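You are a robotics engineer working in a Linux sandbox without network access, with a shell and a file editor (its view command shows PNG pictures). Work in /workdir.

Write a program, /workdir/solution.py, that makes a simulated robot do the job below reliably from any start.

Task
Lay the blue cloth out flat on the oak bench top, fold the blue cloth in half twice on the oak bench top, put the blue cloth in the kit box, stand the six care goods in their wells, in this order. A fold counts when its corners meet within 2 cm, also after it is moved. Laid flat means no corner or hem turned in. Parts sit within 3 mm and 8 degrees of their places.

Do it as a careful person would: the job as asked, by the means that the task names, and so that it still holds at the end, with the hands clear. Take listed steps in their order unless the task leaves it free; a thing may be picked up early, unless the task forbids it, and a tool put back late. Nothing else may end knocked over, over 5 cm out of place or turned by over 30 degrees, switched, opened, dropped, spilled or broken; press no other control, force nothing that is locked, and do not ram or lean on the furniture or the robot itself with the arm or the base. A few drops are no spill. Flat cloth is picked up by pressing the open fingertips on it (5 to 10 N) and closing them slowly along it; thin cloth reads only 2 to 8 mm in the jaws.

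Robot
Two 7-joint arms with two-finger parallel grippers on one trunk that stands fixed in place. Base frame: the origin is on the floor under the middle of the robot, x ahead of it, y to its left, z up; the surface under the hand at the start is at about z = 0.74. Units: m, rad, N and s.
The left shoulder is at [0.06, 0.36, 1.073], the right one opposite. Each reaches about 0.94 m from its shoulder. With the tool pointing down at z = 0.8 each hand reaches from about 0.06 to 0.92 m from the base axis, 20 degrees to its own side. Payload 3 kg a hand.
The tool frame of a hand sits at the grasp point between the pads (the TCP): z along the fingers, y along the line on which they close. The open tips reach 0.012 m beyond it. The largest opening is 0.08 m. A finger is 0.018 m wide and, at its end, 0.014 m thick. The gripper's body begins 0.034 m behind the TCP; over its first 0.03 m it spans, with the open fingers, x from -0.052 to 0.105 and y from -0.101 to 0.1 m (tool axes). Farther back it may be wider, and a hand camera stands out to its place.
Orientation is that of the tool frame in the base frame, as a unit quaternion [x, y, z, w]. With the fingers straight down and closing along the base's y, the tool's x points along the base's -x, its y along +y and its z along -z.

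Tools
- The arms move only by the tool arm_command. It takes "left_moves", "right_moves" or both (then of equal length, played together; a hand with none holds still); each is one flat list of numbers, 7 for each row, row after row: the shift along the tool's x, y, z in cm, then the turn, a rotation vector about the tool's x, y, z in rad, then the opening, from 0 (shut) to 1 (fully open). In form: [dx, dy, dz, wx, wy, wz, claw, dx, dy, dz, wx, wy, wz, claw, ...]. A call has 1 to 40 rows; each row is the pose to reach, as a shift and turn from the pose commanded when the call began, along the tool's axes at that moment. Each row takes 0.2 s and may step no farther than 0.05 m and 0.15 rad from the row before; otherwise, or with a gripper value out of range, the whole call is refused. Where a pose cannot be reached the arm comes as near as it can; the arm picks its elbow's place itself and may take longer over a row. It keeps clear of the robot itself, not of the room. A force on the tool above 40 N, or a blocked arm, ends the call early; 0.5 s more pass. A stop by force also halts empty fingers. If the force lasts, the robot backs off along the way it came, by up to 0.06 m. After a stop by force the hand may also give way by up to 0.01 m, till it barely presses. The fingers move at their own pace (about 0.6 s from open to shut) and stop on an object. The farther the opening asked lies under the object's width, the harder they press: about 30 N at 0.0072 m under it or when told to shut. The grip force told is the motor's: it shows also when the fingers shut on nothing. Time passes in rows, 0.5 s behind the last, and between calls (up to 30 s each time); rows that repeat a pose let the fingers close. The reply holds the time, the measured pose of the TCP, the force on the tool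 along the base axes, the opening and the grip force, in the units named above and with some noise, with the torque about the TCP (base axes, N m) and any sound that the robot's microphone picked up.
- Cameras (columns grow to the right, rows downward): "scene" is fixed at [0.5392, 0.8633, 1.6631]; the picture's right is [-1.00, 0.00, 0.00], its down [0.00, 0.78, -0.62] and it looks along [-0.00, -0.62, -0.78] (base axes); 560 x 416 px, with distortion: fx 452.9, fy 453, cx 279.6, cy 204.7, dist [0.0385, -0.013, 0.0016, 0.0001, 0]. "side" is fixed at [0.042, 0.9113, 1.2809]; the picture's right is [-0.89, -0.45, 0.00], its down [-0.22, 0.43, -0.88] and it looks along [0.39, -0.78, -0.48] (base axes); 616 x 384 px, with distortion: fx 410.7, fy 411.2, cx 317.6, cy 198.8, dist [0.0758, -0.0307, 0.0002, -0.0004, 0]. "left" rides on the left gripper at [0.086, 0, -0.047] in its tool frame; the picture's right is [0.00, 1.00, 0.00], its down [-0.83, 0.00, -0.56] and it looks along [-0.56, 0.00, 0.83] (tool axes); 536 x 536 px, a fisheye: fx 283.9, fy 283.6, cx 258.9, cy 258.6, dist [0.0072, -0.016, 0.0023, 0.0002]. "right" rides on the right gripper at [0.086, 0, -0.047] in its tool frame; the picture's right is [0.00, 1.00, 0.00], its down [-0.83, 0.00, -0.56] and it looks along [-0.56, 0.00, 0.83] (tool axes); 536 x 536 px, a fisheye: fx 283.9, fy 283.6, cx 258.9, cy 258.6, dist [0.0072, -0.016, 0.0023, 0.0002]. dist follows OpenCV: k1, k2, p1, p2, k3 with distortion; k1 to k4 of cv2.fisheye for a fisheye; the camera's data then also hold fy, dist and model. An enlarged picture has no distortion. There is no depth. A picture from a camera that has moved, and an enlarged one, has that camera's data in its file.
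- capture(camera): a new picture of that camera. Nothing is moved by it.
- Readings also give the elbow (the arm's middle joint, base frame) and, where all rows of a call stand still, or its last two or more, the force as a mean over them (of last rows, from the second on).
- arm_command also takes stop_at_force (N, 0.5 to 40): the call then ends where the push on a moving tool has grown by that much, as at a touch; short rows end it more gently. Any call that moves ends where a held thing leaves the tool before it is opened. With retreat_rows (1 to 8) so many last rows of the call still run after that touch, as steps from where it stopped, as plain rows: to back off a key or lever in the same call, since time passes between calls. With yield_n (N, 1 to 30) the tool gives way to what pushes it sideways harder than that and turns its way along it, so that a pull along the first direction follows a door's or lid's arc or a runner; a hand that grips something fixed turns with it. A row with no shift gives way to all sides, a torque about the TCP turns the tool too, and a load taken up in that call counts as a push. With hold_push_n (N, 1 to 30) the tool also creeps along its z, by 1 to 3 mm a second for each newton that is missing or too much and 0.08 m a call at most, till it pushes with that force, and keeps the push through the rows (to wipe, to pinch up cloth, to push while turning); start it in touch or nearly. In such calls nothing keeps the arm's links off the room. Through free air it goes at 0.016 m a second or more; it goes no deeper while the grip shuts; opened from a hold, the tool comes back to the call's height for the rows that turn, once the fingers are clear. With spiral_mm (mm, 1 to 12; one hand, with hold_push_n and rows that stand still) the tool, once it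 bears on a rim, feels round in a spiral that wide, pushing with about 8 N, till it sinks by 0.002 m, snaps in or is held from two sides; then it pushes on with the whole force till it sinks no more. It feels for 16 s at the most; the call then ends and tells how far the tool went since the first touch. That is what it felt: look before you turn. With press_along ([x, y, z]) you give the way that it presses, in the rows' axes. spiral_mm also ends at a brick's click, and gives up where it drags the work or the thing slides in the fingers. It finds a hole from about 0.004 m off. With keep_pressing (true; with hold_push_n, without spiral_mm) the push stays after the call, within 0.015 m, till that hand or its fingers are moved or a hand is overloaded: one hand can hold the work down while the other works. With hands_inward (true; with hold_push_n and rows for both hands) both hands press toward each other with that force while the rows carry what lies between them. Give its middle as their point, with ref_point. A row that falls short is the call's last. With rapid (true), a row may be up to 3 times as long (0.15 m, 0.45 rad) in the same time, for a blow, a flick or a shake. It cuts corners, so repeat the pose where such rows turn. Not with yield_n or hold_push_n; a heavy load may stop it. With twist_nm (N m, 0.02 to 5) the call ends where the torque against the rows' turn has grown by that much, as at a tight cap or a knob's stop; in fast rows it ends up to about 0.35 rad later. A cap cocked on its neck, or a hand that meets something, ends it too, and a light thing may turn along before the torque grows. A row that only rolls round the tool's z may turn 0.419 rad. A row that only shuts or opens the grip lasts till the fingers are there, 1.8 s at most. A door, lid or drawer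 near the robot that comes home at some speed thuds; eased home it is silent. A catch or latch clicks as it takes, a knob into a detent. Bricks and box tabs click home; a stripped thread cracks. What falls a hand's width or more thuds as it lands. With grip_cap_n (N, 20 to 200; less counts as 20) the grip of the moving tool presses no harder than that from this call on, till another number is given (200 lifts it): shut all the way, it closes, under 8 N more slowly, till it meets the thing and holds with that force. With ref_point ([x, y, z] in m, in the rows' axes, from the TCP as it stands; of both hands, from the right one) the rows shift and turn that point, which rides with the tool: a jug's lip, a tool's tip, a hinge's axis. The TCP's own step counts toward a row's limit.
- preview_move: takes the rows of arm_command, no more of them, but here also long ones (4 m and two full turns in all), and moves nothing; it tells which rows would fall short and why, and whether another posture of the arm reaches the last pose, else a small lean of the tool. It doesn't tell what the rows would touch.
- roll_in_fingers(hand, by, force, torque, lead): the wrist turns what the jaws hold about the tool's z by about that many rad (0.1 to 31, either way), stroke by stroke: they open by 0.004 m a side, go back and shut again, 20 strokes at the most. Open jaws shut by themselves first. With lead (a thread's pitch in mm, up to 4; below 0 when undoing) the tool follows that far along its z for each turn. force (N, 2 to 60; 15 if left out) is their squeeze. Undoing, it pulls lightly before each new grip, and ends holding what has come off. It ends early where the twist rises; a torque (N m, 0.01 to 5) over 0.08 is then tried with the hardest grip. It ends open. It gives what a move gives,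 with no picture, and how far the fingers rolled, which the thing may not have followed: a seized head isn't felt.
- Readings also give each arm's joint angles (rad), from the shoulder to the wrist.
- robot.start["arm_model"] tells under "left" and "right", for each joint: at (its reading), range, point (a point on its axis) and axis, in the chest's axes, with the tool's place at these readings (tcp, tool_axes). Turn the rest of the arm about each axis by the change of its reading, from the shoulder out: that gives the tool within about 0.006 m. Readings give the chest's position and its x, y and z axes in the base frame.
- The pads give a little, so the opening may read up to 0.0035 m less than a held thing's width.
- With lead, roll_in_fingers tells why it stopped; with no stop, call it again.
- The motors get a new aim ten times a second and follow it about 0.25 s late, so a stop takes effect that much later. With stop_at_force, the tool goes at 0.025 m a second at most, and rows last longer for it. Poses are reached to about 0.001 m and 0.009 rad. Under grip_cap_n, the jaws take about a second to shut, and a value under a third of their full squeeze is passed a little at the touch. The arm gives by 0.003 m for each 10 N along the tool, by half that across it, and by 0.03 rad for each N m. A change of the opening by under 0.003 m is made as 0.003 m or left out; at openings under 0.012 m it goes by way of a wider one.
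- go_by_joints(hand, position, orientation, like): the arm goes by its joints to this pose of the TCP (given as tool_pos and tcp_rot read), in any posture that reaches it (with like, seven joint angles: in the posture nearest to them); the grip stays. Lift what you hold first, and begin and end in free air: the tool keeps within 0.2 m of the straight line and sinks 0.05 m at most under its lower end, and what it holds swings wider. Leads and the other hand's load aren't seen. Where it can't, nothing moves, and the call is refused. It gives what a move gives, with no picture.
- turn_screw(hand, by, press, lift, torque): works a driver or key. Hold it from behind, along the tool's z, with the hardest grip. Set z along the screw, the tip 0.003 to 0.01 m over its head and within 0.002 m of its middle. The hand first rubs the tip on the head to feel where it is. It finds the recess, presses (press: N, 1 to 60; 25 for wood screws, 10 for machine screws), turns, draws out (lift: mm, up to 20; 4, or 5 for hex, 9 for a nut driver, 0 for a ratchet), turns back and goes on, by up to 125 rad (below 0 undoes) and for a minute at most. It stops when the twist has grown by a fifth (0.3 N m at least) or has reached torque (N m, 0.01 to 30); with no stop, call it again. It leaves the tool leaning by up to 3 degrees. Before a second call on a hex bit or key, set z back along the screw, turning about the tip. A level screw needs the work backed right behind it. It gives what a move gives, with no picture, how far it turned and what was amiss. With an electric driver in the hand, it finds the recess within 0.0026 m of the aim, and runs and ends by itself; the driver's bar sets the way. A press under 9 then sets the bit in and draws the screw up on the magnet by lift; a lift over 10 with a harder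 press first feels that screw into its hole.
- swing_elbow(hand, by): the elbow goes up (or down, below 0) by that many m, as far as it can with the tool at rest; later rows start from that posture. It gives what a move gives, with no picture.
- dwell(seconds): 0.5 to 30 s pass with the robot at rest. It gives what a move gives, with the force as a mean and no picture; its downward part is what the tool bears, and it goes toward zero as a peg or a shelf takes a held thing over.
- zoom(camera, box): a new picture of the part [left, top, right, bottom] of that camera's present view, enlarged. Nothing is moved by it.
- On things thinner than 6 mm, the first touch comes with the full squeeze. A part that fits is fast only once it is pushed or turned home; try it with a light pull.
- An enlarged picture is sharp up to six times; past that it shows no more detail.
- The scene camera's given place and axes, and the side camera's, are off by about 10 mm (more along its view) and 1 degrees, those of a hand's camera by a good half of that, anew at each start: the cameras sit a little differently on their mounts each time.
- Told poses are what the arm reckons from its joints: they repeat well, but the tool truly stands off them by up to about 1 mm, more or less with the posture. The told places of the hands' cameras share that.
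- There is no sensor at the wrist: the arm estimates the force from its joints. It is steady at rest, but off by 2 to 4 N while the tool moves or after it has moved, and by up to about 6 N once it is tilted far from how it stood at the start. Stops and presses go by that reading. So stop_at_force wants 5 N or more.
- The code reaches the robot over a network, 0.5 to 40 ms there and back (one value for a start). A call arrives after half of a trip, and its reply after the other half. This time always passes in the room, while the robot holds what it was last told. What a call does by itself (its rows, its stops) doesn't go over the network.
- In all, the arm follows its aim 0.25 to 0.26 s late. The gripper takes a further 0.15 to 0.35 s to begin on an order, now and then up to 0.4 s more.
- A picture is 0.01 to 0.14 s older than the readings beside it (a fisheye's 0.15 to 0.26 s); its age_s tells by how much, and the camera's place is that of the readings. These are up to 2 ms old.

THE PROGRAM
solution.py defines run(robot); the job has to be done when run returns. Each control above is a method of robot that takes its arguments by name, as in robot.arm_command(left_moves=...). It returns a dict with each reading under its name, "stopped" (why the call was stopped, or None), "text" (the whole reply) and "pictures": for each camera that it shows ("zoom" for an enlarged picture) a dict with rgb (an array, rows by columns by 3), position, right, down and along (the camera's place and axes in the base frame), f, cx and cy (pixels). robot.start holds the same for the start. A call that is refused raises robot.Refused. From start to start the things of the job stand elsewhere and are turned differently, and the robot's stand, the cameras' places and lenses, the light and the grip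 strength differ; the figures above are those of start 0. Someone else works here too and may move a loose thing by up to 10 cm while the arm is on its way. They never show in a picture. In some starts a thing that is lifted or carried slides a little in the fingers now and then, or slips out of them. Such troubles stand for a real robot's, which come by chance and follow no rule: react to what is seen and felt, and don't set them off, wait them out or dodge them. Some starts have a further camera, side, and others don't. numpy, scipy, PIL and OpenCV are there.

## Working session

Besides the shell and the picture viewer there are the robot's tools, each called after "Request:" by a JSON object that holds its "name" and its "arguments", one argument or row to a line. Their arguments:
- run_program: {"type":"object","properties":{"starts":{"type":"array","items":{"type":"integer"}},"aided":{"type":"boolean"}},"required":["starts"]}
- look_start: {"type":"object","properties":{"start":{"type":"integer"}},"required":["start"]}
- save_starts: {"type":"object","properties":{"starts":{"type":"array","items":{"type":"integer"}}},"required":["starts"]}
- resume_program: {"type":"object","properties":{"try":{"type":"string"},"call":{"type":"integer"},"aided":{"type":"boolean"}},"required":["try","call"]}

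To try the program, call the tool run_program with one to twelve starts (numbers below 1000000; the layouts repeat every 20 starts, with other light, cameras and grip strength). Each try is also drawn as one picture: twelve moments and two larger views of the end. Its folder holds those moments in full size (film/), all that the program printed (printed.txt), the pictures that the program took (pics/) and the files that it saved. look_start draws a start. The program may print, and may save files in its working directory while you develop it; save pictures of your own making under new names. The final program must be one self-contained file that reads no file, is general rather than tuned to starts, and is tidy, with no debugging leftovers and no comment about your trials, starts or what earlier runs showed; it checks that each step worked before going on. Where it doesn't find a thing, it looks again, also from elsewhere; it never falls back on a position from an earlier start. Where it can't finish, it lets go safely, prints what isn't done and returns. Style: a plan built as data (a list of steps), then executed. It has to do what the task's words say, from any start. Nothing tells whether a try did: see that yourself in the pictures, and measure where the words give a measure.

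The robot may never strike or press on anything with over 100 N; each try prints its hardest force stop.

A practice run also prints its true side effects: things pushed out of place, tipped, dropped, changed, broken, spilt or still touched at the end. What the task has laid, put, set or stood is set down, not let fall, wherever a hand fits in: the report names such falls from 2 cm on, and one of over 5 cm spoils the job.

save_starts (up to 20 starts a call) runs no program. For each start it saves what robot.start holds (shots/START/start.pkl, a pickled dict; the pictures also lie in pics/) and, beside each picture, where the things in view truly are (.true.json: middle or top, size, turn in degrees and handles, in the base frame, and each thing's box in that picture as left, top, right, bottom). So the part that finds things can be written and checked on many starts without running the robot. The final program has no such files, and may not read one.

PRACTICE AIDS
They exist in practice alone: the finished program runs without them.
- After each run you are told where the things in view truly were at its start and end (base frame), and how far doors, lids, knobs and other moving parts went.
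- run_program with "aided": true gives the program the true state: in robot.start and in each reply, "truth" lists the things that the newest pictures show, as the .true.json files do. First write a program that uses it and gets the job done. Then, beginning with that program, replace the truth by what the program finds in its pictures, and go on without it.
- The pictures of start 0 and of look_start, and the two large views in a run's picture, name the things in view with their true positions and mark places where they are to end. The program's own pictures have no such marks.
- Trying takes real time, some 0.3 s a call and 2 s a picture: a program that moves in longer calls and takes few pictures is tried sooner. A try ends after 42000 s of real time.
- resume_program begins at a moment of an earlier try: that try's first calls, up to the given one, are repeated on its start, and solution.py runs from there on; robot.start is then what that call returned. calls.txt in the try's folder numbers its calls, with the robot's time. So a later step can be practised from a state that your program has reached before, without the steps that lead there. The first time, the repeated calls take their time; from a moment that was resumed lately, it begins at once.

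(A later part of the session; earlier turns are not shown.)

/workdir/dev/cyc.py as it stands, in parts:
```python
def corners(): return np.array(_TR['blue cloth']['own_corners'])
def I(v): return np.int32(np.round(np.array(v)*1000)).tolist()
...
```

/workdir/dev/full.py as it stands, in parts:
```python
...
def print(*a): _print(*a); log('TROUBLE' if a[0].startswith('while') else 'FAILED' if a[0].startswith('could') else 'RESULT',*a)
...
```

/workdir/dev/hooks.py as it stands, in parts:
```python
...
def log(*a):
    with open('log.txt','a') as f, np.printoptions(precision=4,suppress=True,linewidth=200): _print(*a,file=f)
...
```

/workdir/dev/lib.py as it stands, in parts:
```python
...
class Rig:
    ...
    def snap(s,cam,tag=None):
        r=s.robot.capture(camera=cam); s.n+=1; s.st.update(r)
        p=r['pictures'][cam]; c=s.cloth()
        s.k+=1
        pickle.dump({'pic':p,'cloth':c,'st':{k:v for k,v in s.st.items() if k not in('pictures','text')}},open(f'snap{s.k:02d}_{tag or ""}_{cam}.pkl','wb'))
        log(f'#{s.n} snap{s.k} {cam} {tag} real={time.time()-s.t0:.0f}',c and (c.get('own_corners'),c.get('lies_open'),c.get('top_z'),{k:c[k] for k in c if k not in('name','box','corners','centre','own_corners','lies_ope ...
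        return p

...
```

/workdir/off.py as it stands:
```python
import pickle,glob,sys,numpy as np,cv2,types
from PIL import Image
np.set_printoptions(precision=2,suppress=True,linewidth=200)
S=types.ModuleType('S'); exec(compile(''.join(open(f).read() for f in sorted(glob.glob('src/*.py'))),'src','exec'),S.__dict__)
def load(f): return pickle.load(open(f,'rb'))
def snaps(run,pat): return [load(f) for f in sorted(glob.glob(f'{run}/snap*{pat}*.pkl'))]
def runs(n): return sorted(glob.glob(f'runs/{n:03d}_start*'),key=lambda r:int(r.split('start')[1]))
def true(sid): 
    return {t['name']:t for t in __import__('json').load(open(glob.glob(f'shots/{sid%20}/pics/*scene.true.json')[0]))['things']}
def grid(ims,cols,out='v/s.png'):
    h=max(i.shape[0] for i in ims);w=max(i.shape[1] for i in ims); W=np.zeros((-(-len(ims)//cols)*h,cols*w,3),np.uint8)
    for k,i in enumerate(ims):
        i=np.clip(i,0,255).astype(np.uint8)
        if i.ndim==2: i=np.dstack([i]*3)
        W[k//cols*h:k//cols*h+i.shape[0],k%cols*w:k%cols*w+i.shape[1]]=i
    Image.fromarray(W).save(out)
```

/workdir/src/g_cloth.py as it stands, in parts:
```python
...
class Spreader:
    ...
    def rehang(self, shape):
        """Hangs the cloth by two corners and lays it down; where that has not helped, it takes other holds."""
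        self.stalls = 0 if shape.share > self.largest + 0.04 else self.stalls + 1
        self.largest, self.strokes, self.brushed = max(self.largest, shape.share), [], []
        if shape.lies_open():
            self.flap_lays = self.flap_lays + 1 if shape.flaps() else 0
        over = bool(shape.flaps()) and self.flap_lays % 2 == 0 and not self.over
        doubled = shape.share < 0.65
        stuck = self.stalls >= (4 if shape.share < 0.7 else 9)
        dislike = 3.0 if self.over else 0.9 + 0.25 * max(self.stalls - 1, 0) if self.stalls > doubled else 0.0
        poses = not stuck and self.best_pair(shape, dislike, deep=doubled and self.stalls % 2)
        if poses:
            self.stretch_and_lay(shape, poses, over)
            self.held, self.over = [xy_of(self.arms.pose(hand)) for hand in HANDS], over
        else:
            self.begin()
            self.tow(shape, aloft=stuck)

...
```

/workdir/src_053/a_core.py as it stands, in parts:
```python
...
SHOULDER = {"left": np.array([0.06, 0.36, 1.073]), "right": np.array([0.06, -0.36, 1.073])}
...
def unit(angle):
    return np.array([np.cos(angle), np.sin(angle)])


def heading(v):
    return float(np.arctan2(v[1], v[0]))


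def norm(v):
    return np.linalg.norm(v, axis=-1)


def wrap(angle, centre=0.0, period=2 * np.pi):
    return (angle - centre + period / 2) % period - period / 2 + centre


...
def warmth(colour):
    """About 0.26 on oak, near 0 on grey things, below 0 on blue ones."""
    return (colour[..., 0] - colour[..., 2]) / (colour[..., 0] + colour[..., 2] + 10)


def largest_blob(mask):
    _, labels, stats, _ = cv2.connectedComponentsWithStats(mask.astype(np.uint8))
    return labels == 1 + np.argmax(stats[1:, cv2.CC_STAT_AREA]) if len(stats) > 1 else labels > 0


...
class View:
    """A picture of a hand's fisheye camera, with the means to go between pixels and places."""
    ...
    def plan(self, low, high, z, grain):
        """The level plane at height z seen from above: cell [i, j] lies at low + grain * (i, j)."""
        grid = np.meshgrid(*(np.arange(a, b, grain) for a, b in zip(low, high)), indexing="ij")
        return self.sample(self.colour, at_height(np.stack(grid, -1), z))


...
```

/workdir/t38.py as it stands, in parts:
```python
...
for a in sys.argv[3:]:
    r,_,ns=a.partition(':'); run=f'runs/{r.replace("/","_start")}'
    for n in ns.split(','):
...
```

View /workdir/v/s.png

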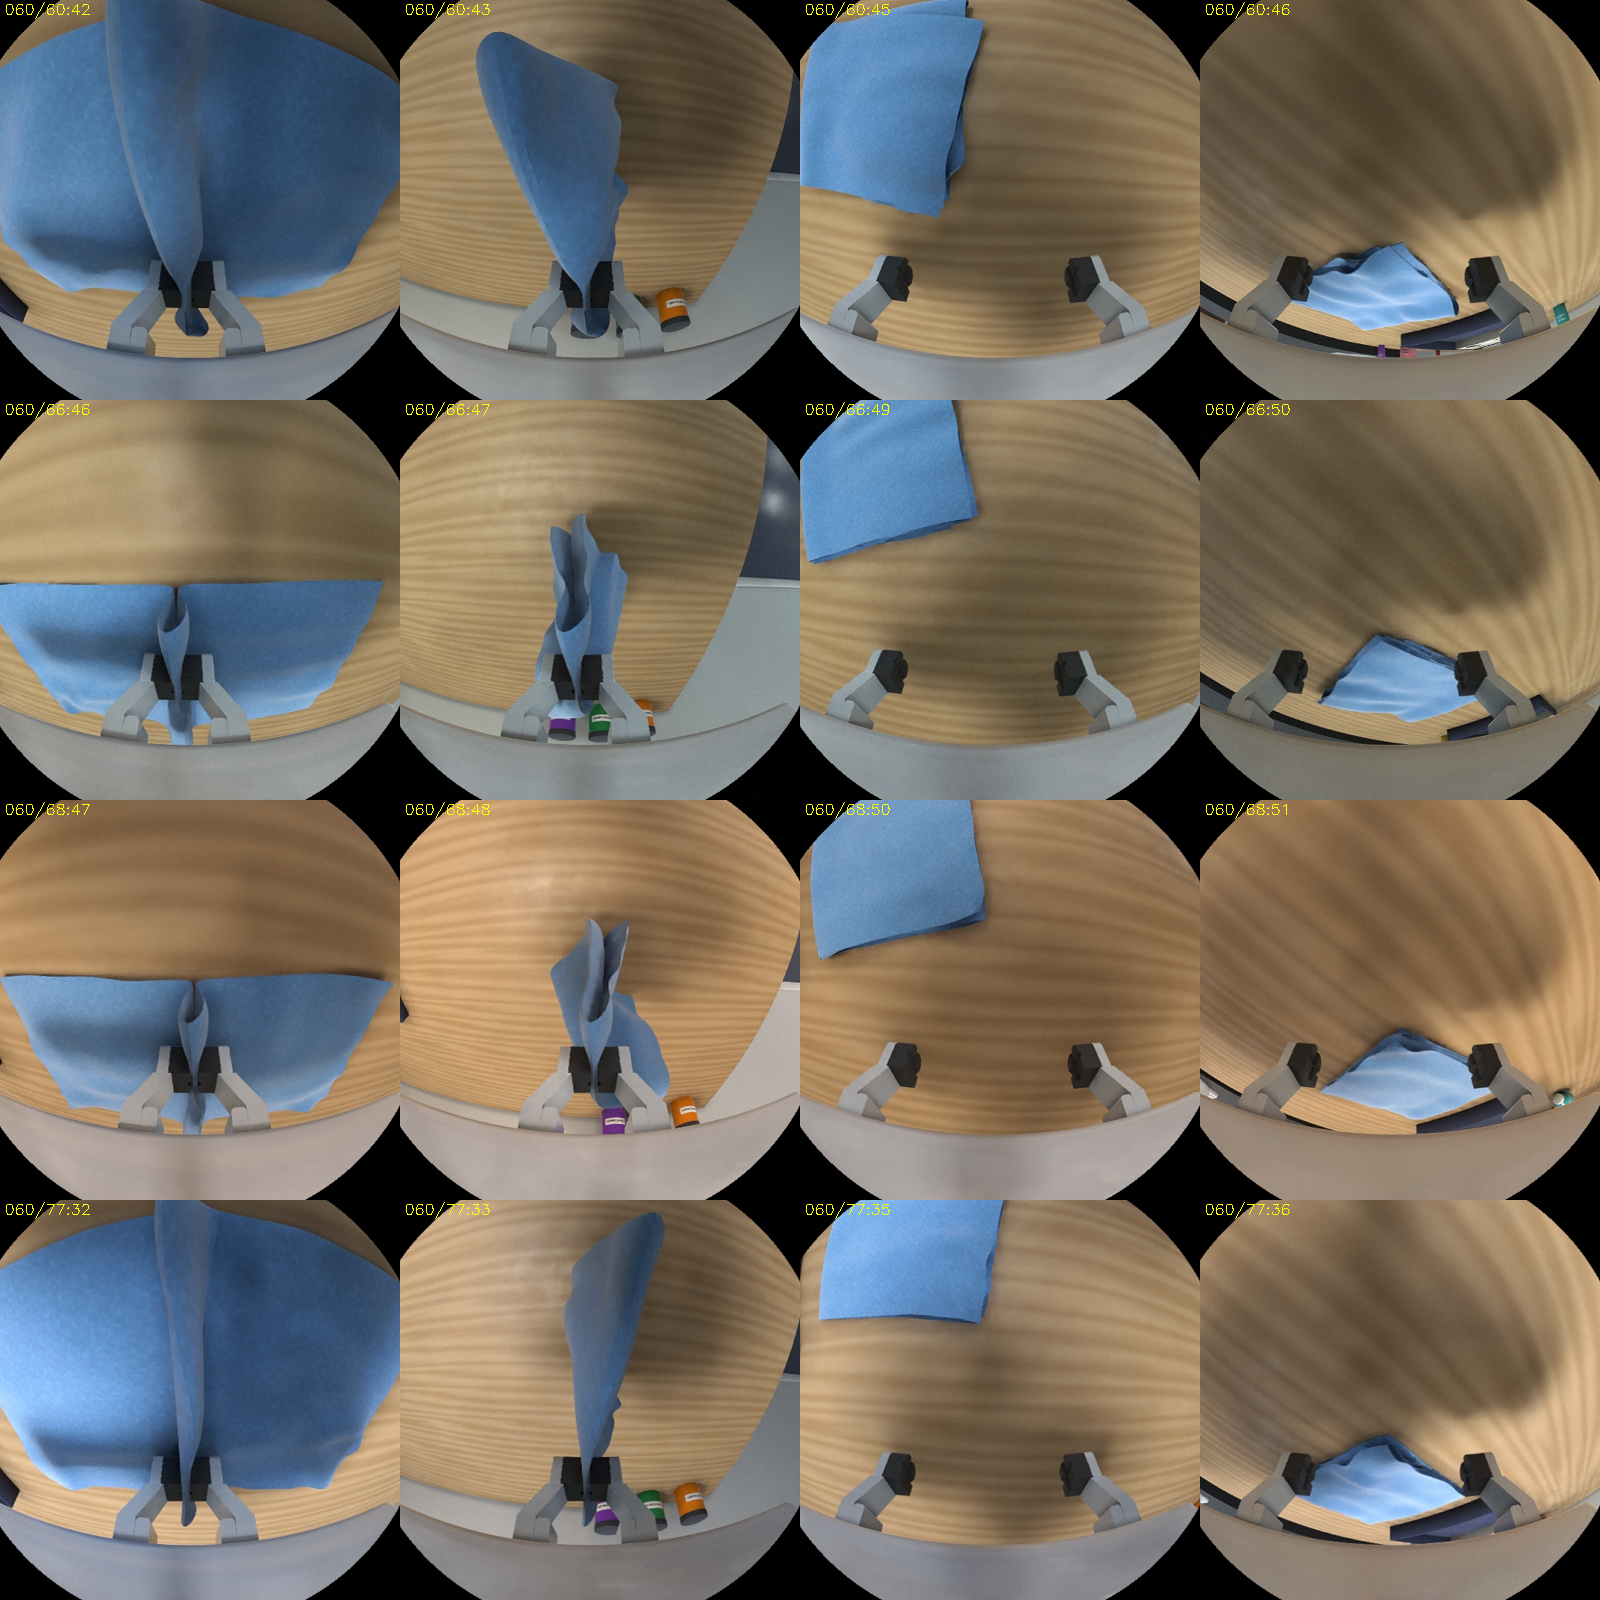

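```bash
cd /workdir && cat t39.py; python3 t39.py 2>&1 | cut -c1-200 | tail -60
```

```text
from off import *
import re
# fold 1 -> fold 2 in a common frame
for run in sorted(glob.glob('runs/0[3-9]*_start*')):
    try: L=open(run+'/log.txt').read().split('\n')
    except: continue
    last=None; f1=None; hold=''
    for l in L:
        m=re.search(r'\(\[\[(.*?)\]\], ',l)
        if l.startswith('#') and m: last=np.array(eval('[['+m.group(1)+']]'))
        if l.startswith('hold'): hold=l
        if l.startswith('SHAPE f1'): f1=last; fr=re.search(r'frame \[.*?\] miss \d+',l).group(0)
        if l.startswith('SHAPE f2') and f1 is not None:
            way=np.array([0,-1.]); o=np.argsort(-f1[:,:2]@way); (Lb,Ub),(Lt,Ut)=[sorted(e,key=lambda i:f1[i,2]) for e in(o[:2],o[2:])]
            I=lambda v:np.int32(np.round(v*1000)).tolist()
            # (longer, outward)
            g=lambda c,i,j,s:I(np.array([s*(c[i,1]-c[j,1]),c[i,0]-c[j,0]]))
            print(run[5:],fr,'idx',Ub,Lb,Lt,Ut,'f1 b',g(f1,Ub,Lb,-1),'t',g(f1,Ut,Lt,1),'| f2 Ub',g(last,Ub,Lb,1),'Lt',g(last,Lt,Lb,1),'Ut-Lt',g(last,Ut,Lt,1),'z',I(last[[Ub,Lb,Lt,Ut],2]-.74),'gap',int(1000*S.norm(last[:,None,:2]-last[:,:2]).max()),hold[5:],re.search(r'frame \[.*?\] miss \d+',l).group(0)); f1=None
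030_start2 frame [144 291] miss 8 idx 2 1 0 3 f1 b [-8, 1] t [2, 4] | f2 Ub [-15, 9] Lt [2, 4] Ut-Lt [2, 1] z [1, 1, 1, 2] gap 19  frame [147 148] miss 5
031_start2 frame [144 292] miss 9 idx 2 1 0 3 f1 b [-8, 1] t [2, 4] | f2 Ub [-25, 21] Lt [0, 14] Ut-Lt [-2, 3] z [2, 1, 1, 2] gap 32  frame [148 149] miss 9
037_start20 frame [144 288] miss 3 idx 3 2 1 0 f1 b [-3, 5] t [3, 4] | f2 Ub [-13, 5] Lt [-4, 0] Ut-Lt [4, 1] z [1, 2, 3, 8] gap 13 {'left': 0.0028} frame [144 145] miss 6
037_start21 frame [162 278] miss 44 idx 1 0 3 2 f1 b [-25, -94] t [45, 39] | f2 Ub [-28, -78] Lt [28, -14] Ut-Lt [4, 0] z [1, 3, 1, 26] gap 87 {'left': 0.0025} frame [162 177] miss 31
037_start22 frame [143 292] miss 12 idx 1 2 0 3 f1 b [-2, -4] t [-3, -1] | f2 Ub [9, -7] Lt [9, -6] Ut-Lt [0, -4] z [5, 2, 6, 7] gap 13 {'left': 0.0024} frame [148 150] miss 8
037_start23 frame [169 296] miss 34 idx 3 0 1 2 f1 b [1, 0] t [-10, 72] | f2 Ub [0, 2] Lt [-3, -45] Ut-Lt [1, 34] z [2, 9, 4, 22] gap 47 {'left': 0.0024} frame [153 157] miss 33
037_start24 frame [145 289] miss 5 idx 0 1 3 2 f1 b [0, 6] t [3, -4] | f2 Ub [-9, 10] Lt [23, 11] Ut-Lt [3, -2] z [1, 1, 1, 2] gap 35 {'left': 0.0024} frame [150 159] miss 11
037_start25 frame [144 286] miss 11 idx 2 1 0 3 f1 b [-2, 2] t [2, 3] | f2 Ub [-19, 16] Lt [-4, 5] Ut-Lt [2, 1] z [4, 1, 3, 3] gap 24 {'left': 0.0027} frame [146 152] miss 10
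037_start27 frame [145 292] miss 6 idx 2 1 0 3 f1 b [6, 6] t [-5, 4] | f2 Ub [-17, 20] Lt [5, 0] Ut-Lt [-3, -4] z [4, 9, 12, 14] gap 30 {'left': 0.0026} frame [149 158] miss 16
037_start33 frame [156 304] miss 20 idx 2 1 0 3 f1 b [15, -2] t [-18, 36] | f2 Ub [-19, 30] Lt [5, -4] Ut-Lt [-13, 25] z [1, 3, 5, 4] gap 41 {'left': 0.0021} frame [158 158] miss 17
037_start36 frame [144 291] miss 13 idx 2 1 0 3 f1 b [0, 1] t [2, 0] | f2 Ub [-15, 18] Lt [-3, 6] Ut-Lt [3, 0] z [3, 3, 2, 8] gap 23 {'left': 0.0028} frame [149 152] miss 19
037_start37 frame [145 288] miss 12 idx 2 1 0 3 f1 b [-2, 3] t [4, 0] | f2 Ub [-37, 41] Lt [-26, 29] Ut-Lt [3, 2] z [1, 5, 4, 9] gap 55 {'left': 0.0024} frame [156 164] miss 23
039_start49 frame [146 289] miss 5 idx 2 3 0 1 f1 b [3, -5] t [-3, -5] | f2 Ub [-8, -9] Lt [-8, -7] Ut-Lt [2, 1] z [1, 1, 6, 18] gap 12 {'left': 0.003, 'right': 0.003} frame [144 146] miss 5
039_start50 frame [144 291] miss 7 idx 1 2 3 0 f1 b [-6, -5] t [-1, -5] | f2 Ub [-13, 30] Lt [12, 13] Ut-Lt [-2, -1] z [0, 2, 5, 12] gap 32 {'left': 0.0024, 'right': 0.0031} frame [145 158] miss 13
039_start53 frame [147 290] miss 6 idx 3 2 1 0 f1 b [-3, 2] t [0, 6] | f2 Ub [-16, 7] Lt [2, 3] Ut-Lt [-4, 8] z [1, 1, 1, 2] gap 18 {'left': 0.0018} frame [150 151] miss 10
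039_start53 frame [145 290] miss 3 idx 1 0 3 2 f1 b [1, 3] t [0, 5] | f2 Ub [-13, 3] Lt [8, 7] Ut-Lt [1, 1] z [1, 1, 4, 10] gap 22 {'left': 0.0028} frame [150 151] miss 7
039_start54 frame [145 291] miss 5 idx 2 1 0 3 f1 b [0, 5] t [1, 1] | f2 Ub [-11, 11] Lt [0, 0] Ut-Lt [2, -2] z [1, 1, 2, 8] gap 18 {'left': 0.0031} frame [147 150] miss 9
039_start56 frame [146 291] miss 5 idx 1 2 3 0 f1 b [2, -3] t [-5, -6] | f2 Ub [-15, -1] Lt [7, -7] Ut-Lt [-24, -11] z [1, 1, 1, 1] gap 26 {'left': 0.0025, 'right': 0.0025} frame [155 158] miss 14
039_start56 frame [145 302] miss 22 idx 0 1 3 2 f1 b [3, 30] t [17, -5] | f2 Ub [11, 10] Lt [8, -5] Ut-Lt [16, -11] z [1, 4, 6, 1] gap 29 {'left': 0.0022, 'right': 0.0028} frame [144 159] miss 14
039_start58 frame [144 290] miss 5 idx 0 1 2 3 f1 b [1, -10] t [-5, -11] | f2 Ub [-20, -3] Lt [4, 16] Ut-Lt [0, -6] z [1, 6, 7, 9] gap 30 {'left': 0.0026, 'right': 0.0034} frame [149 165] miss 12
039_start58 frame [144 290] miss 8 idx 0 1 2 3 f1 b [2, 3] t [-7, -2] | f2 Ub [-7, -1] Lt [54, -7] Ut-Lt [-5, 0] z [1, 6, 4, 6] gap 61 {'left': 0.0027, 'right': 0.0029} frame [149 164] miss 23
040_start36 frame [143 290] miss 13 idx 2 1 0 3 f1 b [0, 1] t [1, -1] | f2 Ub [-1, -3] Lt [22, -8] Ut-Lt [-11, 8] z [2, 4, 3, 7] gap 23 0.0025 frame [141 155] miss 18
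041_start54 frame [145 290] miss 5 idx 2 1 0 3 f1 b [0, 5] t [1, 1] | f2 Ub [-12, 10] Lt [1, 5] Ut-Lt [2, -5] z [2, 2, 3, 9] gap 18 0.0031 frame [146 149] miss 7
042_start54 frame [145 290] miss 5 idx 2 1 0 3 f1 b [0, 5] t [1, 1] | f2 Ub [-13, 11] Lt [-2, 2] Ut-Lt [0, -1] z [2, 1, 2, 8] gap 17 0.0031 frame [147 148] miss 9
043_start54 frame [145 290] miss 5 idx 2 1 0 3 f1 b [0, 5] t [1, 1] | f2 Ub [169, -65] Lt [169, -31] Ut-Lt [2, 1] z [3, 1, 1, 5] gap 181 0.0022 frame [169 212] miss 63
044_start54 frame [145 289] miss 5 idx 2 1 0 3 f1 b [0, 5] t [1, 1] | f2 Ub [-1, 6] Lt [68, 13] Ut-Lt [-1, 3] z [18, 5, 1, 5] gap 69 0.0039 frame [131 146] miss 6
045_start54 frame [145 290] miss 5 idx 2 1 0 3 f1 b [0, 5] t [1, 1] | f2 Ub [14, 3] Lt [7, 2] Ut-Lt [-1, 2] z [10, 17, 1, 3] gap 14 0.0024 frame [146 151] miss 11
046_start54 frame [145 290] miss 5 idx 2 1 0 3 f1 b [0, 5] t [1, 1] | f2 Ub [28, -10] Lt [-3, -2] Ut-Lt [2, 2] z [3, 8, 1, 1] gap 32 0.0029 frame [144 167] miss 28
047_start54 frame [145 290] miss 5 idx 2 1 0 3 f1 b [0, 5] t [1, 1] | f2 Ub [184, -24] Lt [179, -19] Ut-Lt [4, -1] z [10, 1, 1, 3] gap 185 0.0104 frame [162 213] miss 67
048_start54 frame [145 290] miss 5 idx 2 1 0 3 f1 b [0, 5] t [1, 1] | f2 Ub [-12, 11] Lt [-2, 2] Ut-Lt [2, -3] z [2, 2, 2, 8] gap 16 0.0031 frame [147 148] miss 9
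053_start61 frame [144 291] miss 5 idx 2 1 0 3 f1 b [-3, 4] t [-2, 3] | f2 Ub [-8, 5] Lt [-1, 2] Ut-Lt [-5, 3] z [7, 5, 5, 10] gap 9 {'left': 0.0027} frame [145 147] miss 6
053_start66 frame [144 288] miss 7 idx 1 0 2 3 f1 b [2, 2] t [5, -4] | f2 Ub [-5, 5] Lt [-22, 10] Ut-Lt [25, -14] z [1, 4, 1, 4] gap 28 {'left': 0.0026} frame [148 151] miss 10
053_start66 frame [142 288] miss 7 idx 2 1 0 3 f1 b [5, 4] t [-5, 5] | f2 Ub [-8, 10] Lt [16, -5] Ut-Lt [-12, 1] z [1, 3, 3, 7] gap 28 {'left': 0.0026} frame [146 155] miss 14
053_start66 frame [143 293] miss 9 idx 2 1 3 0 f1 b [9, -5] t [8, 5] | f2 Ub [19, -6] Lt [25, -16] Ut-Lt [-12, 24] z [1, 4, 2, 6] gap 29 {'left': 0.0023} frame [149 151] miss 10
053_start69 frame [145 291] miss 5 idx 1 0 3 2 f1 b [-4, 4] t [2, 7] | f2 Ub [-17, 5] Lt [0, 2] Ut-Lt [-2, 8] z [1, 1, 8, 10] gap 17 {'left': 0.0026} frame [149 149] miss 6
053_start70 frame [145 290] miss 6 idx 2 1 0 3 f1 b [-3, 2] t [-2, 4] | f2 Ub [-9, 9] Lt [20, 0] Ut-Lt [0, 1] z [4, 1, 1, 4] gap 30 {'left': 0.0025} frame [149 155] miss 10
053_start72 frame [145 295] miss 6 idx 2 1 0 3 f1 b [-2, 3] t [-1, 3] | f2 Ub [-12, 7] Lt [15, 6] Ut-Lt [-10, -1] z [9, 5, 4, 11] gap 27 {'left': 0.0024} frame [148 157] miss 10
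053_start72 frame [146 295] miss 5 idx 2 3 1 0 f1 b [5, 3] t [2, -5] | f2 Ub [-27, 34] Lt [-16, 24] Ut-Lt [14, -15] z [4, 1, 4, 8] gap 43 {'left': 0.0018} frame [159 160] miss 19
060_start60 frame [143 285] miss 6 idx 2 1 3 0 f1 b [13, 17] t [2, -3] | f2 Ub [-4, 21] Lt [-9, 28] Ut-Lt [-5, 7] z [1, 12, 1, 1] gap 37 {'left': 0.0038} frame [150 157] miss 14
060_start66 frame [144 295] miss 6 idx 2 1 0 3 f1 b [-1, 1] t [-2, 7] | f2 Ub [-14, 5] Lt [5, -3] Ut-Lt [-4, 1] z [1, 3, 3, 7] gap 20 {'left': 0.0033} frame [145 151] miss 6
060_start68 frame [146 294] miss 9 idx 2 1 3 0 f1 b [-3, 4] t [4, -3] | f2 Ub [-2, -1] Lt [-3, -7] Ut-Lt [4, 6] z [1, 7, 7, 7] gap 7 {'left': 0.0034} frame [145 147] miss 5
060_start77 frame [143 291] miss 6 idx 2 3 1 0 f1 b [-4, -5] t [13, 19] | f2 Ub [3, -4] Lt [-8, -21] Ut-Lt [9, 22] z [1, 1, 3, 11] gap 23 {'left': 0.0032} frame [147 149] miss 6
```

```bash
cd /workdir && cat > t44.py <<'E'
from off import *
import re
rows=[]
for run in sorted(glob.glob('runs/060_start*')+glob.glob('runs/053_start*')):
    L=open(run+'/log.txt').read().split('\n')
    for i,l in enumerate(L):
        if l.startswith('#') and 'n=18' in l and 'hold_push_n' in l:
            F=float(re.search(r"hold_push_n': (\d+)",l).group(1)); hold=next((x for x in L[i+1:i+4] if x.startswith('hold')),None)
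            if not hold: continue
            hold=eval(hold[5:])
            for h,p,f,o in re.findall(r' ([LR])=(\[.*?\]) F=(\[.*?\]) o=(\S+)',l):
                p=eval(p);f=eval(f);hh='left' if h=='L' else 'right'
                rows.append((F,h=='L',np.linalg.norm(np.array(p[:2])-S.SHOULDER[hh][:2]),p[2],np.hypot(*p[4:6]),f[2],float(o),hold[hh],('limit' in l)+2*('left the' in l),hh+' hand' in l))
R=np.array(rows,float); print(len(R))
for F in (7,9):
  for lo,hi in((0,.39),(.39,.43),(.43,.5),(.5,.58),(.58,.7),(.7,1)):
    m=(R[:,0]==F)&(R[:,2]>=lo)&(R[:,2]<hi); ok=m&(R[:,8]==0)&(R[:,4]<.05)
    if ok.sum(): print(F,lo,hi,'n',m.sum(),'spike',(m&(R[:,8]==1)&(R[:,9]==1)).sum(),'fail',(m&(R[:,7]<.0007)&(R[:,8]!=1)).sum(),'Fz',np.percentile(R[ok,5],[5,25,50,75,95]),'z',1000*(np.percentile(R[ok,3],[5,25,50,75,95])-.75))
print(R[(R[:,7]<.0007)&(R[:,8]!=1)][:,[0,1,2,3,4,5,6,8]]*[1,1,1,1000,1,1,1000,1])
E
python3 t44.py
```

```text
642
7 0 0.39 n 7 spike 1 fail 1 Fz [ 3.52  4.25  5.9  10.32 14.6 ] z [3.45 3.62 3.95 4.42 5.25]
7 0.39 0.43 n 25 spike 0 fail 0 Fz [ 3.73  5.67  6.9   7.8  16.77] z [3.5  3.7  3.9  4.32 5.84]
7 0.43 0.5 n 44 spike 1 fail 3 Fz [5.4 6.6 7.1 7.4 8.7] z [3.3 3.5 3.8 4.3 5.4]
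7 0.5 0.58 n 99 spike 2 fail 4 Fz [5.4  6.3  6.8  7.3  8.76] z [3.   3.5  3.7  4.   5.46]
7 0.58 0.7 n 138 spike 0 fail 1 Fz [5.7  6.6  7.1  7.5  8.64] z [3.2 3.5 3.7 4.1 5. ]
7 0.7 1 n 54 spike 0 fail 2 Fz [6.25 6.8  7.   7.4  8.2 ] z [2.8 3.5 3.6 3.8 4.3]
9 0 0.39 n 6 spike 5 fail 0 Fz [2.9 2.9 2.9 2.9 2.9] z [3.7 3.7 3.7 3.7 3.7]
9 0.39 0.43 n 17 spike 1 fail 1 Fz [ 4.83  7.05  8.8   9.6  13.94] z [3.4  3.6  4.   4.65 5.76]
9 0.43 0.5 n 41 spike 0 fail 1 Fz [ 6.08  8.4   9.    9.5  10.38] z [3.4  3.6  4.   4.6  5.32]
9 0.5 0.58 n 71 spike 0 fail 3 Fz [ 7.11  8.4   8.9   9.3  10.45] z [3.3  3.55 4.   4.45 5.87]
9 0.58 0.7 n 93 spike 0 fail 5 Fz [ 7.7   8.7   9.    9.5  10.72] z [3.1  3.5  3.8  4.3  4.74]
9 0.7 1 n 35 spike 0 fail 1 Fz [ 7.8  8.6  8.9  9.6 10.2] z [3.1 3.6 3.8 4.  4.9]
[[  7.     1.     0.47 754.3    0.     6.8    0.     0.  ]
 [  7.     1.     0.47 754.3    0.     7.4    0.     0.  ]
 [  7.     1.     0.39 755.5    0.     6.5    5.3    0.  ]
 [  7.     0.     0.71 753.8    0.02   0.2    5.5    2.  ]
 [  7.     0.     0.74 753.8    0.01   6.8    0.     0.  ]
 [  7.     1.     0.65 755.     0.14   3.5   10.     2.  ]
 [  6.     1.     0.57 754.8    0.01   6.3    5.3    0.  ]
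 [  7.     1.     0.54 754.6    0.     7.1    0.     0.  ]
 [  7.     0.     0.55 753.8    0.     4.8    0.     0.  ]
 [  7.     0.     0.48 754.3    0.     7.7    0.     0.  ]
 [  7.     1.     0.51 754.7    0.01   8.9    0.     0.  ]
 [  7.     0.     0.56 753.7    0.     5.4    0.     0.  ]
 [  9.     0.     0.48 753.7    0.01   8.4    0.     0.  ]
 [  9.     0.     0.62 754.1    0.     8.8    5.9    0.  ]
 [  9.     1.     0.65 753.6    0.     9.1    6.6    0.  ]
 [  9.     0.     0.56 754.1    0.01   8.8    7.2    0.  ]
 [  9.     1.     0.41 755.7    0.     8.4    5.9    0.  ]
 [  9.     0.     0.61 755.2    0.14   8.9    0.     0.  ]
 [  9.     0.     0.63 753.8    0.01  10.2    5.8    0.  ]
 [  9.     0.     0.54 754.1    0.     0.3    5.9    2.  ]
 [  9.     0.     0.74 753.5    0.     8.3    0.     0.  ]
 [  9.     0.     0.62 753.9    0.01  10.6    7.1    0.  ]
 [  9.     1.     0.57 753.4    0.01  10.3    6.7    0.  ]]
```

```bash
cd /workdir && cat > t45.py <<'E'
from off import *
import re
# every brush: the true corner near the tip before and after
for run in sorted(glob.glob('runs/060_start*')):
    L=open(run+'/log.txt').read().split('\n'); last=None; pend=None; out=[]
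    for i,l in enumerate(L):
        m=re.match(r'#\d+ snap(\d+) \w+ \S+ \((\[\[.*?\]\]), (\S+),',l)
        if m:
            c=np.array(eval(m.group(2))); sh=float(m.group(3)); n=int(m.group(1))
            if pend:
                k,u,c0,txt,sh0,n0=pend; out.append(f'{n0} {txt} c{k} z{1000*(c0[k,2]-.74):.0f} {1000*(c[k,:2]-c0[k,:2])@u:+.0f} {100*(sh-sh0):+.0f}%'); pend=None
            last=c,sh,n
        if l.startswith('BRUSH'):
            P=[np.array(list(map(float,x.split(',')))) for x in re.findall(r'array\(\[(.*?)\]\)',l)]
            if not P: continue
            c=last[0]; mid=c[:,:2].mean(0); P.sort(key=lambda p:-S.norm(p[:2]-mid)); u=P[0][:2]-P[1][:2]; u/=S.norm(u)
            k=np.argmax(c[:,:2]@u); pend=(k,u,c,'/'.join(l.split()[1:3])+('STOP' if any('STOP' in x for x in L[i:i+5]) else ''),last[1],last[2])
    print(run[9:],' | '.join(out))
E
python3 t45.py
```

```text
start60 
start61 27 16/0 c1 z22 +27 +1% | 42 10/0 c2 z1 -1 +0%
start62 20 14/0 c0 z1 +0 +0% | 21 16/1 c0 z1 +9 +5% | 34 11/0 c3 z1 +6 +9% | 35 32/0 c1 z1 +4 +3% | 36 14/1 c3 z2 -10 -5% | 37 36/1 c1 z1 +16 +7% | 39 33/0 c1 z1 +3 +2% | 40 40/0 c3 z3 +4 +0% | 41 35/1 c1 z1 -8 -1% | 42 48/1 c3 z1 -12 -1% | 45 23/0 c1 z24 +37 +2% | 47 15/0 c3 z7 +0 +0%
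start63 20 22/0 c1 z1 +2 +1% | 21 23/1 c1 z1 -17 -10% | 23 15/0 c1 z1 +1 +0% | 24 20/1STOP c1 z1 +0 +0% | 26 18/0 c1 z1 +1 +0% | 27 21/1 c1 z1 +4 +0% | 29 25/0 c1 z1 +1 +0% | 30 27/1 c1 z1 -23 -10% | 31 10/0 c3 z1 +8 +6% | 32 19/1 c3 z1 -1 -4% | 35 22/0 c1 z1 +10 +1% | 37 17/0 c3 z15 +21 +0% | 38 18/0STOP c1 z0 +15 +0% | 39 27/1 c1 z1 +41 +6% | 43 14/0 c2 z1 -1 +0% | 44 11/0 c1 z1 -4 +0% | 45 14/1 c2 z1 +9 +1%
start64 31 13/0 c3 z1 +1 +0% | 32 13/1 c3 z1 -15 -6% | 36 10/0 c3 z1 +6 +1% | 37 10/1 c3 z1 -18 -6%
start65 
start66 22 31/0 c1 z36 +45 +2%
start68 30 13/0 c3 z1 +1 +0% | 31 12/1 c3 z1 +2 +0%
start69 19 18/0 c1 z15 +22 +1% | 21 10/0 c0 z1 +0 +0% | 22 11/1 c0 z1 +3 -2%
start70 21 17/0 c1 z18 +21 +0% | 26 17/0 c1 z19 +19 +3% | 27 11/0 c2 z1 +5 +1% | 28 16/1 c2 z2 +12 +1% | 31 11/0STOP c2 z2 -1 +0% | 32 11/1 c2 z2 +6 -1% | 35 36/0 c3 z1 +3 +1% | 38 11/0 c3 z1 +3 +1% | 39 15/1 c3 z1 -5 -6%
start72 30 15/0 c1 z9 +8 +0% | 31 13/1 c1 z16 +6 -4% | 33 11/0 c1 z10 +7 +1% | 34 19/1STOP c1 z9 +0 +0%
start77 21 10/0 c1 z27 +18 +1%
```

```bash
cd /workdir && cat > t46.py <<'E'
from off import *
import re
# t46.py cols px run/start:first-last : plans of the cloth with true corners and the pinches that followed
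cols=int(sys.argv[1]); N=int(sys.argv[2]); ims=[]
for a in sys.argv[3:]:
    r,_,ns=a.partition(':'); run=f'runs/{r.replace("/","_start")}'; lo,hi=map(int,ns.split('-'))
    L=open(run+'/log.txt').read().split('\n'); acts={}; n=0
    for l in L:
        m=re.match(r'#\d+ snap(\d+)',l)
        if m: n=int(m.group(1))
        if l.startswith(('LAY ','TOW','BRUSH','SMOOTH','DOWN','STROKE')): acts[n]=[l.split('[array')[0][:14],[np.array(list(map(float,x.split(',')))) for x in re.findall(r'array\(\[(.*?)\]\)',l)]]
        if l.startswith('TROUBLE') and n in acts: acts[n][0]+='!'
    for n in range(lo,hi+1):
        fs=glob.glob(run+f'/snap{n:03d}*.pkl')
        if not fs: continue
        d=load(fs[0])
        if not d['cloth'] or d['mount'] is None or (n not in acts and n!=hi): continue
        c=np.array(d['cloth']['own_corners']); mid=np.array(d['cloth'].get('centre',c.mean(0)))[:2]; low=mid-.2; g=.4/N
        p=np.clip(S.View(d['pic'],d['mount']).plan(low,low+.4-1e-6,.742,g),0,255); m=p[...,2]>p[...,0]
        p[m]=(p[m]-np.median(p[m],0))*2+[90,140,190]; p=np.ascontiguousarray(np.clip(p,0,255).astype(np.uint8)[::-1,::-1])
        px=lambda xy:tuple(int(v) for v in (N-(xy[:2]-low)/g)[::-1])
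        for k,q in enumerate(c): cv2.circle(p,px(q),2,(255,0,0),-1); cv2.putText(p,str(k)+('^' if q[2]>.7445 else ''),px(q),0,.45,(255,0,0),1)
        t=''
        if n in acts:
            t=acts[n][0]
            for q in acts[n][1]: w=S.unit(q[3]+np.pi/2)*.022; cv2.line(p,px(q[:2]-w),px(q[:2]+w),(255,255,0),2)
        cv2.putText(p,f'{r}:{n} {t}',(4,14),0,.45,(0,0,0),1); ims.append(p)
grid(ims,cols)
E
python3 t46.py 6 260 060/65:15-60 060/72:15-60
```

```text
(no output)
```

View /workdir/v/s.png

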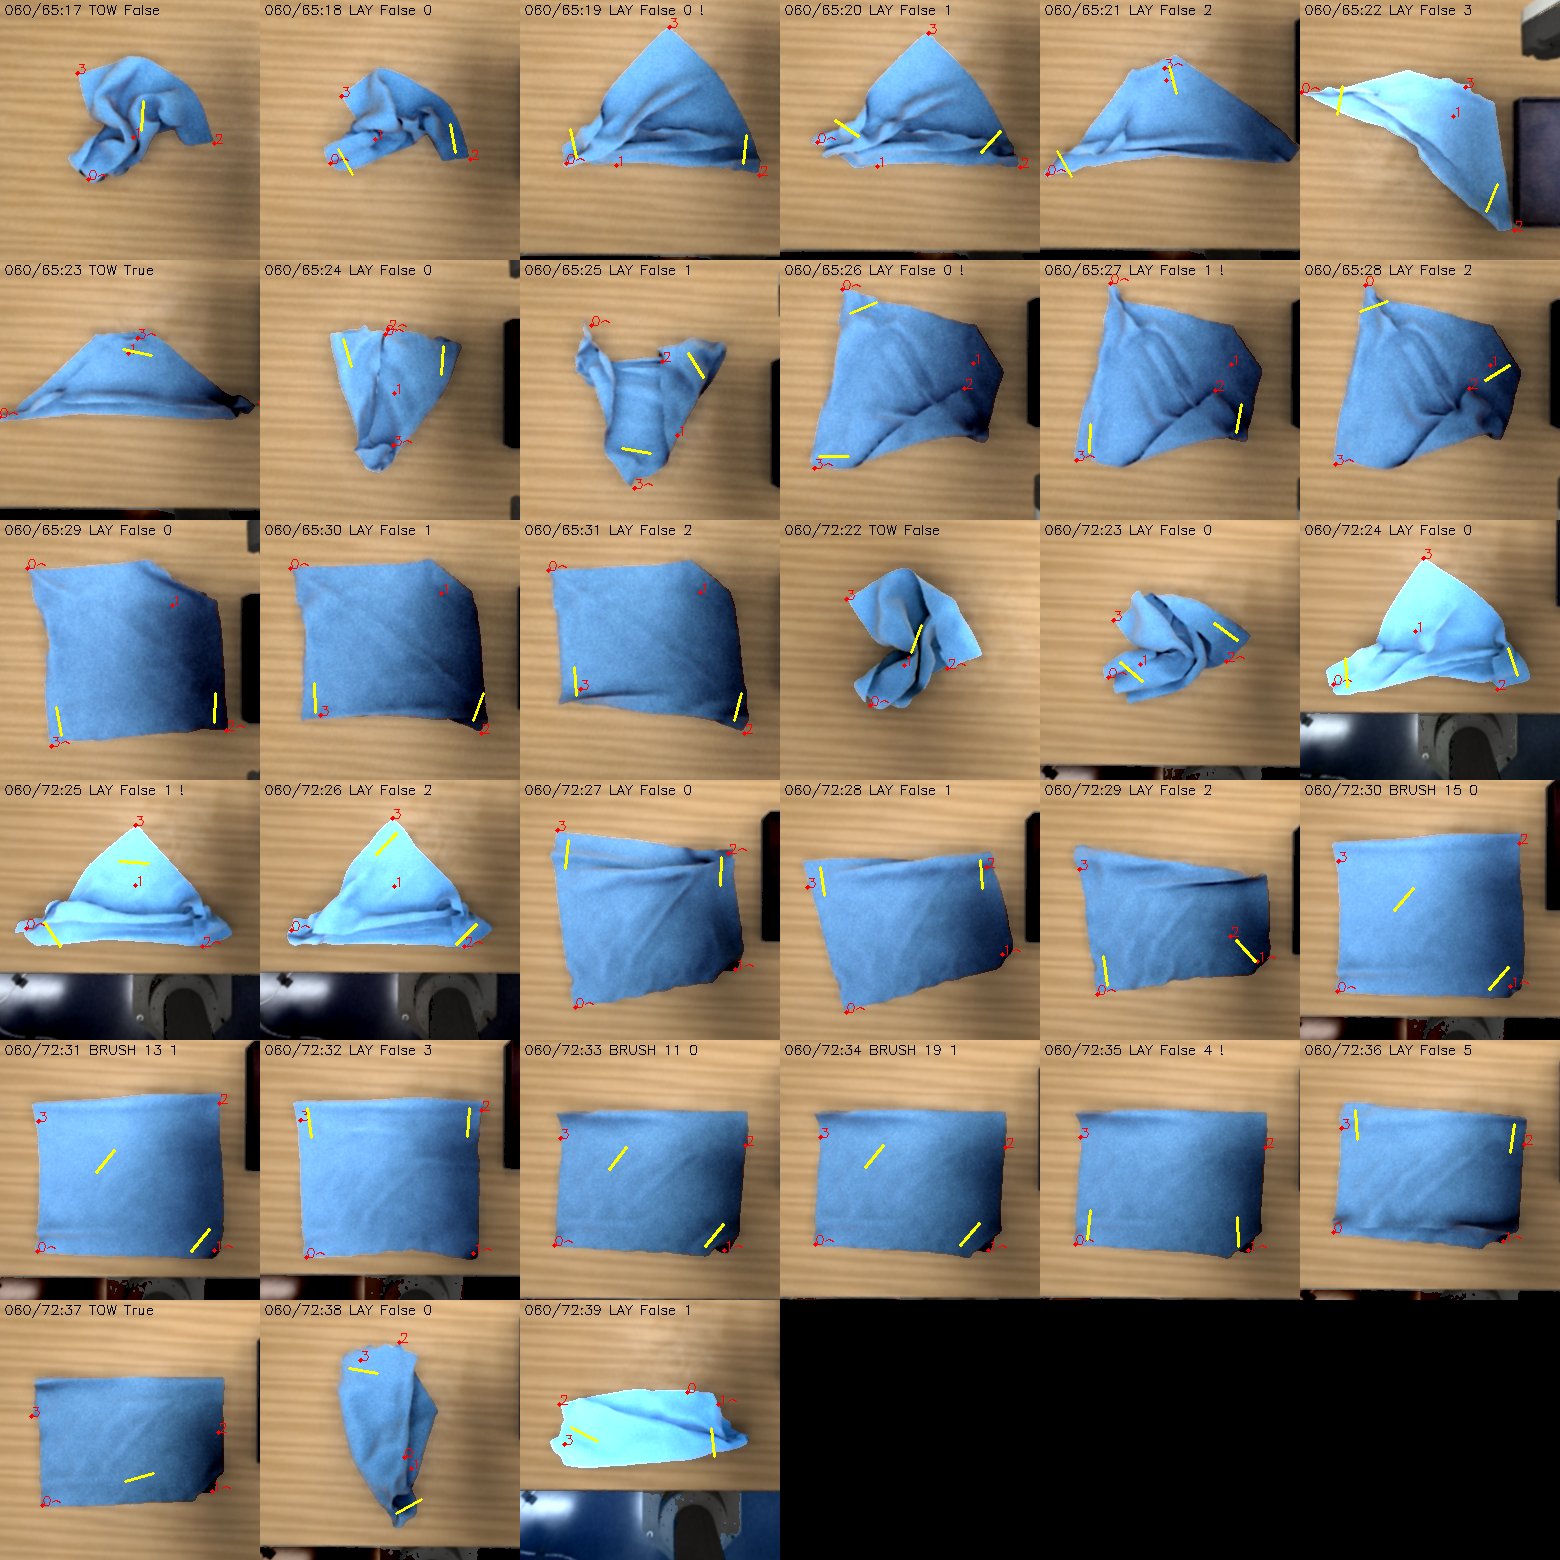

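```bash
cd /workdir && cat > t47.py <<'E'
from off import *
import re
# t47.py RUN.. : depth of each true corner inside the outline before and after a lay
def depths(d):
    c=np.array(d['cloth']['own_corners']); mid=np.array(d['cloth'].get('centre',c.mean(0)))[:2]; low=mid-.25; g=.001
    p=S.View(d['pic'],d['mount']).plan(low,low+.5-1e-6,.742,g); m=S.largest_blob(cv2.morphologyEx(((S.warmth(p)<-.02)&(p[...,1]>1.15*p[...,0])).astype(np.uint8),cv2.MORPH_OPEN,np.ones((3,3))))
    ring=max(cv2.findContours(m.astype(np.uint8),cv2.RETR_EXTERNAL,cv2.CHAIN_APPROX_NONE)[0],key=len); ring=ring[:,0,::-1]*g+low
    fr=cv2.boxPoints(cv2.minAreaRect(np.float32(ring*1000)))/1000
    dep=[cv2.pointPolygonTest(np.float32(ring*1000),tuple(map(float,q[:2]*1000)),True) for q in c]
    return c,np.array(dep),d['cloth']['lies_open']
out=[]
for R in sys.argv[1:]:
  for run in runs(int(R)):
    L=open(run+'/log.txt').read().split('\n'); acts={}; n=0
    for l in L:
        m=re.match(r'#\d+ snap(\d+)',l)
        if m: n=int(m.group(1))
        if l.startswith('LAY '): acts[n]=[l.split()[1]=='True',[np.array(list(map(float,x.split(',')))) for x in re.findall(r'array\(\[(.*?)\]\)',l)]]
        if l.startswith('TROUBLE'): acts.pop(n,0)
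    for n,(over,P) in acts.items():
        try: a,b=(load(glob.glob(run+f'/snap{k:03d}*.pkl')[0]) for k in(n,n+1)); A,B=depths(a),depths(b)
        except Exception as e: continue
        if len(P)<2 or B[2]<.6: continue
        ks=[int(np.argmin(S.norm(A[0][:,:2]-p[:2]))) for p in P]; dist=[S.norm(A[0][k,:2]-p[:2]) for k,p in zip(ks,P)]
        if (ks[0]-ks[1])%2==0 or max(dist)>.075: continue
        across=S.heading(P[0][:2]-P[1][:2])
        for k in range(4):
            held=k in ks; ang=abs(S.wrap(P[ks.index(k)][3]-across,0,np.pi)) if held else 0
            out.append((int(R),over,held,k%2,A[1][k],B[1][k],1000*(A[0][k,2]-.74),1000*(B[0][k,2]-.74),ang,A[2],B[2]))
O=np.array(out,float); np.save('v/lays.npy',O)
for R in map(int,sys.argv[1:]):
  for held in (1,0):
    for name,sel in(('flat',O[:,4]<4),('4-15',(O[:,4]>=4)&(O[:,4]<15)),('>15',O[:,4]>=15)):
      for odd in (0,1):
        m=(O[:,0]==R)&(O[:,1]==0)&(O[:,2]==held)&sel&(O[:,3]==odd)
        if m.sum(): print(R,'held' if held else 'trail',name,'c13' if odd else 'c02','n',m.sum(),'after: flat',(m&(O[:,5]<4)).sum(),'under',(m&(O[:,5]>=4)&(O[:,7]<2)).sum(),'up',(m&(O[:,5]>=4)&(O[:,7]>=2)).sum(),'median depth of bad',np.median(O[m&(O[:,5]>=4),5]).round() if (m&(O[:,5]>=4)).any() else '')
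E
python3 t47.py 37 39 53 60 2>&1 | grep -v Warn
```

```text
37 held flat c02 n 65 after: flat 57 under 1 up 7 median depth of bad 6.0
37 held flat c13 n 49 after: flat 47 under 0 up 2 median depth of bad 6.0
37 held 4-15 c02 n 15 after: flat 6 under 0 up 9 median depth of bad 11.0
37 held 4-15 c13 n 13 after: flat 3 under 3 up 7 median depth of bad 14.0
37 held >15 c02 n 11 after: flat 1 under 0 up 10 median depth of bad 22.0
37 held >15 c13 n 29 after: flat 1 under 9 up 19 median depth of bad 20.0
37 trail flat c02 n 79 after: flat 77 under 1 up 1 median depth of bad 22.0
37 trail flat c13 n 41 after: flat 34 under 3 up 4 median depth of bad 11.0
37 trail 4-15 c02 n 6 after: flat 3 under 0 up 3 median depth of bad 4.0
37 trail 4-15 c13 n 14 after: flat 5 under 3 up 6 median depth of bad 7.0
37 trail >15 c02 n 6 after: flat 4 under 0 up 2 median depth of bad 23.0
37 trail >15 c13 n 36 after: flat 6 under 2 up 28 median depth of bad 20.0
39 held flat c02 n 36 after: flat 33 under 0 up 3 median depth of bad 6.0
39 held flat c13 n 30 after: flat 28 under 1 up 1 median depth of bad 13.0
39 held 4-15 c02 n 1 after: flat 1 under 0 up 0 median depth of bad 
39 held 4-15 c13 n 5 after: flat 1 under 0 up 4 median depth of bad 6.0
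39 held >15 c02 n 1 after: flat 0 under 1 up 0 median depth of bad 68.0
39 held >15 c13 n 3 after: flat 0 under 1 up 2 median depth of bad 14.0
39 trail flat c02 n 34 after: flat 32 under 0 up 2 median depth of bad 5.0
39 trail flat c13 n 17 after: flat 14 under 1 up 2 median depth of bad 17.0
39 trail 4-15 c02 n 3 after: flat 3 under 0 up 0 median depth of bad 
39 trail 4-15 c13 n 3 after: flat 2 under 1 up 0 median depth of bad 16.0
39 trail >15 c02 n 1 after: flat 1 under 0 up 0 median depth of bad 
39 trail >15 c13 n 18 after: flat 8 under 3 up 7 median depth of bad 20.0
53 held flat c02 n 88 after: flat 87 under 1 up 0 median depth of bad 31.0
53 held flat c13 n 68 after: flat 62 under 4 up 2 median depth of bad 22.0
53 held 4-15 c02 n 5 after: flat 4 under 0 up 1 median depth of bad 4.0
53 held 4-15 c13 n 11 after: flat 6 under 1 up 4 median depth of bad 11.0
53 held >15 c02 n 1 after: flat 0 under 0 up 1 median depth of bad 9.0
53 held >15 c13 n 15 after: flat 2 under 8 up 5 median depth of bad 19.0
53 trail flat c02 n 81 after: flat 76 under 2 up 3 median depth of bad 6.0
53 trail flat c13 n 40 after: flat 33 under 4 up 3 median depth of bad 15.0
53 trail 4-15 c02 n 3 after: flat 2 under 1 up 0 median depth of bad 5.0
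53 trail 4-15 c13 n 23 after: flat 3 under 9 up 11 median depth of bad 11.0
53 trail >15 c02 n 10 after: flat 7 under 1 up 2 median depth of bad 35.0
53 trail >15 c13 n 31 after: flat 6 under 11 up 14 median depth of bad 20.0
60 held flat c02 n 45 after: flat 41 under 2 up 2 median depth of bad 7.0
60 held flat c13 n 38 after: flat 27 under 8 up 3 median depth of bad 10.0
60 held 4-15 c02 n 6 after: flat 1 under 3 up 2 median depth of bad 10.0
60 held 4-15 c13 n 9 after: flat 4 under 4 up 1 median depth of bad 20.0
60 held >15 c13 n 4 after: flat 0 under 3 up 1 median depth of bad 33.0
60 trail flat c02 n 45 after: flat 44 under 1 up 0 median depth of bad 4.0
60 trail flat c13 n 16 after: flat 12 under 1 up 3 median depth of bad 7.0
60 trail 4-15 c02 n 3 after: flat 1 under 1 up 1 median depth of bad 8.0
60 trail 4-15 c13 n 13 after: flat 4 under 1 up 8 median depth of bad 10.0
60 trail >15 c02 n 3 after: flat 3 under 0 up 0 median depth of bad 
60 trail >15 c13 n 22 after: flat 6 under 8 up 8 median depth of bad 18.0
```

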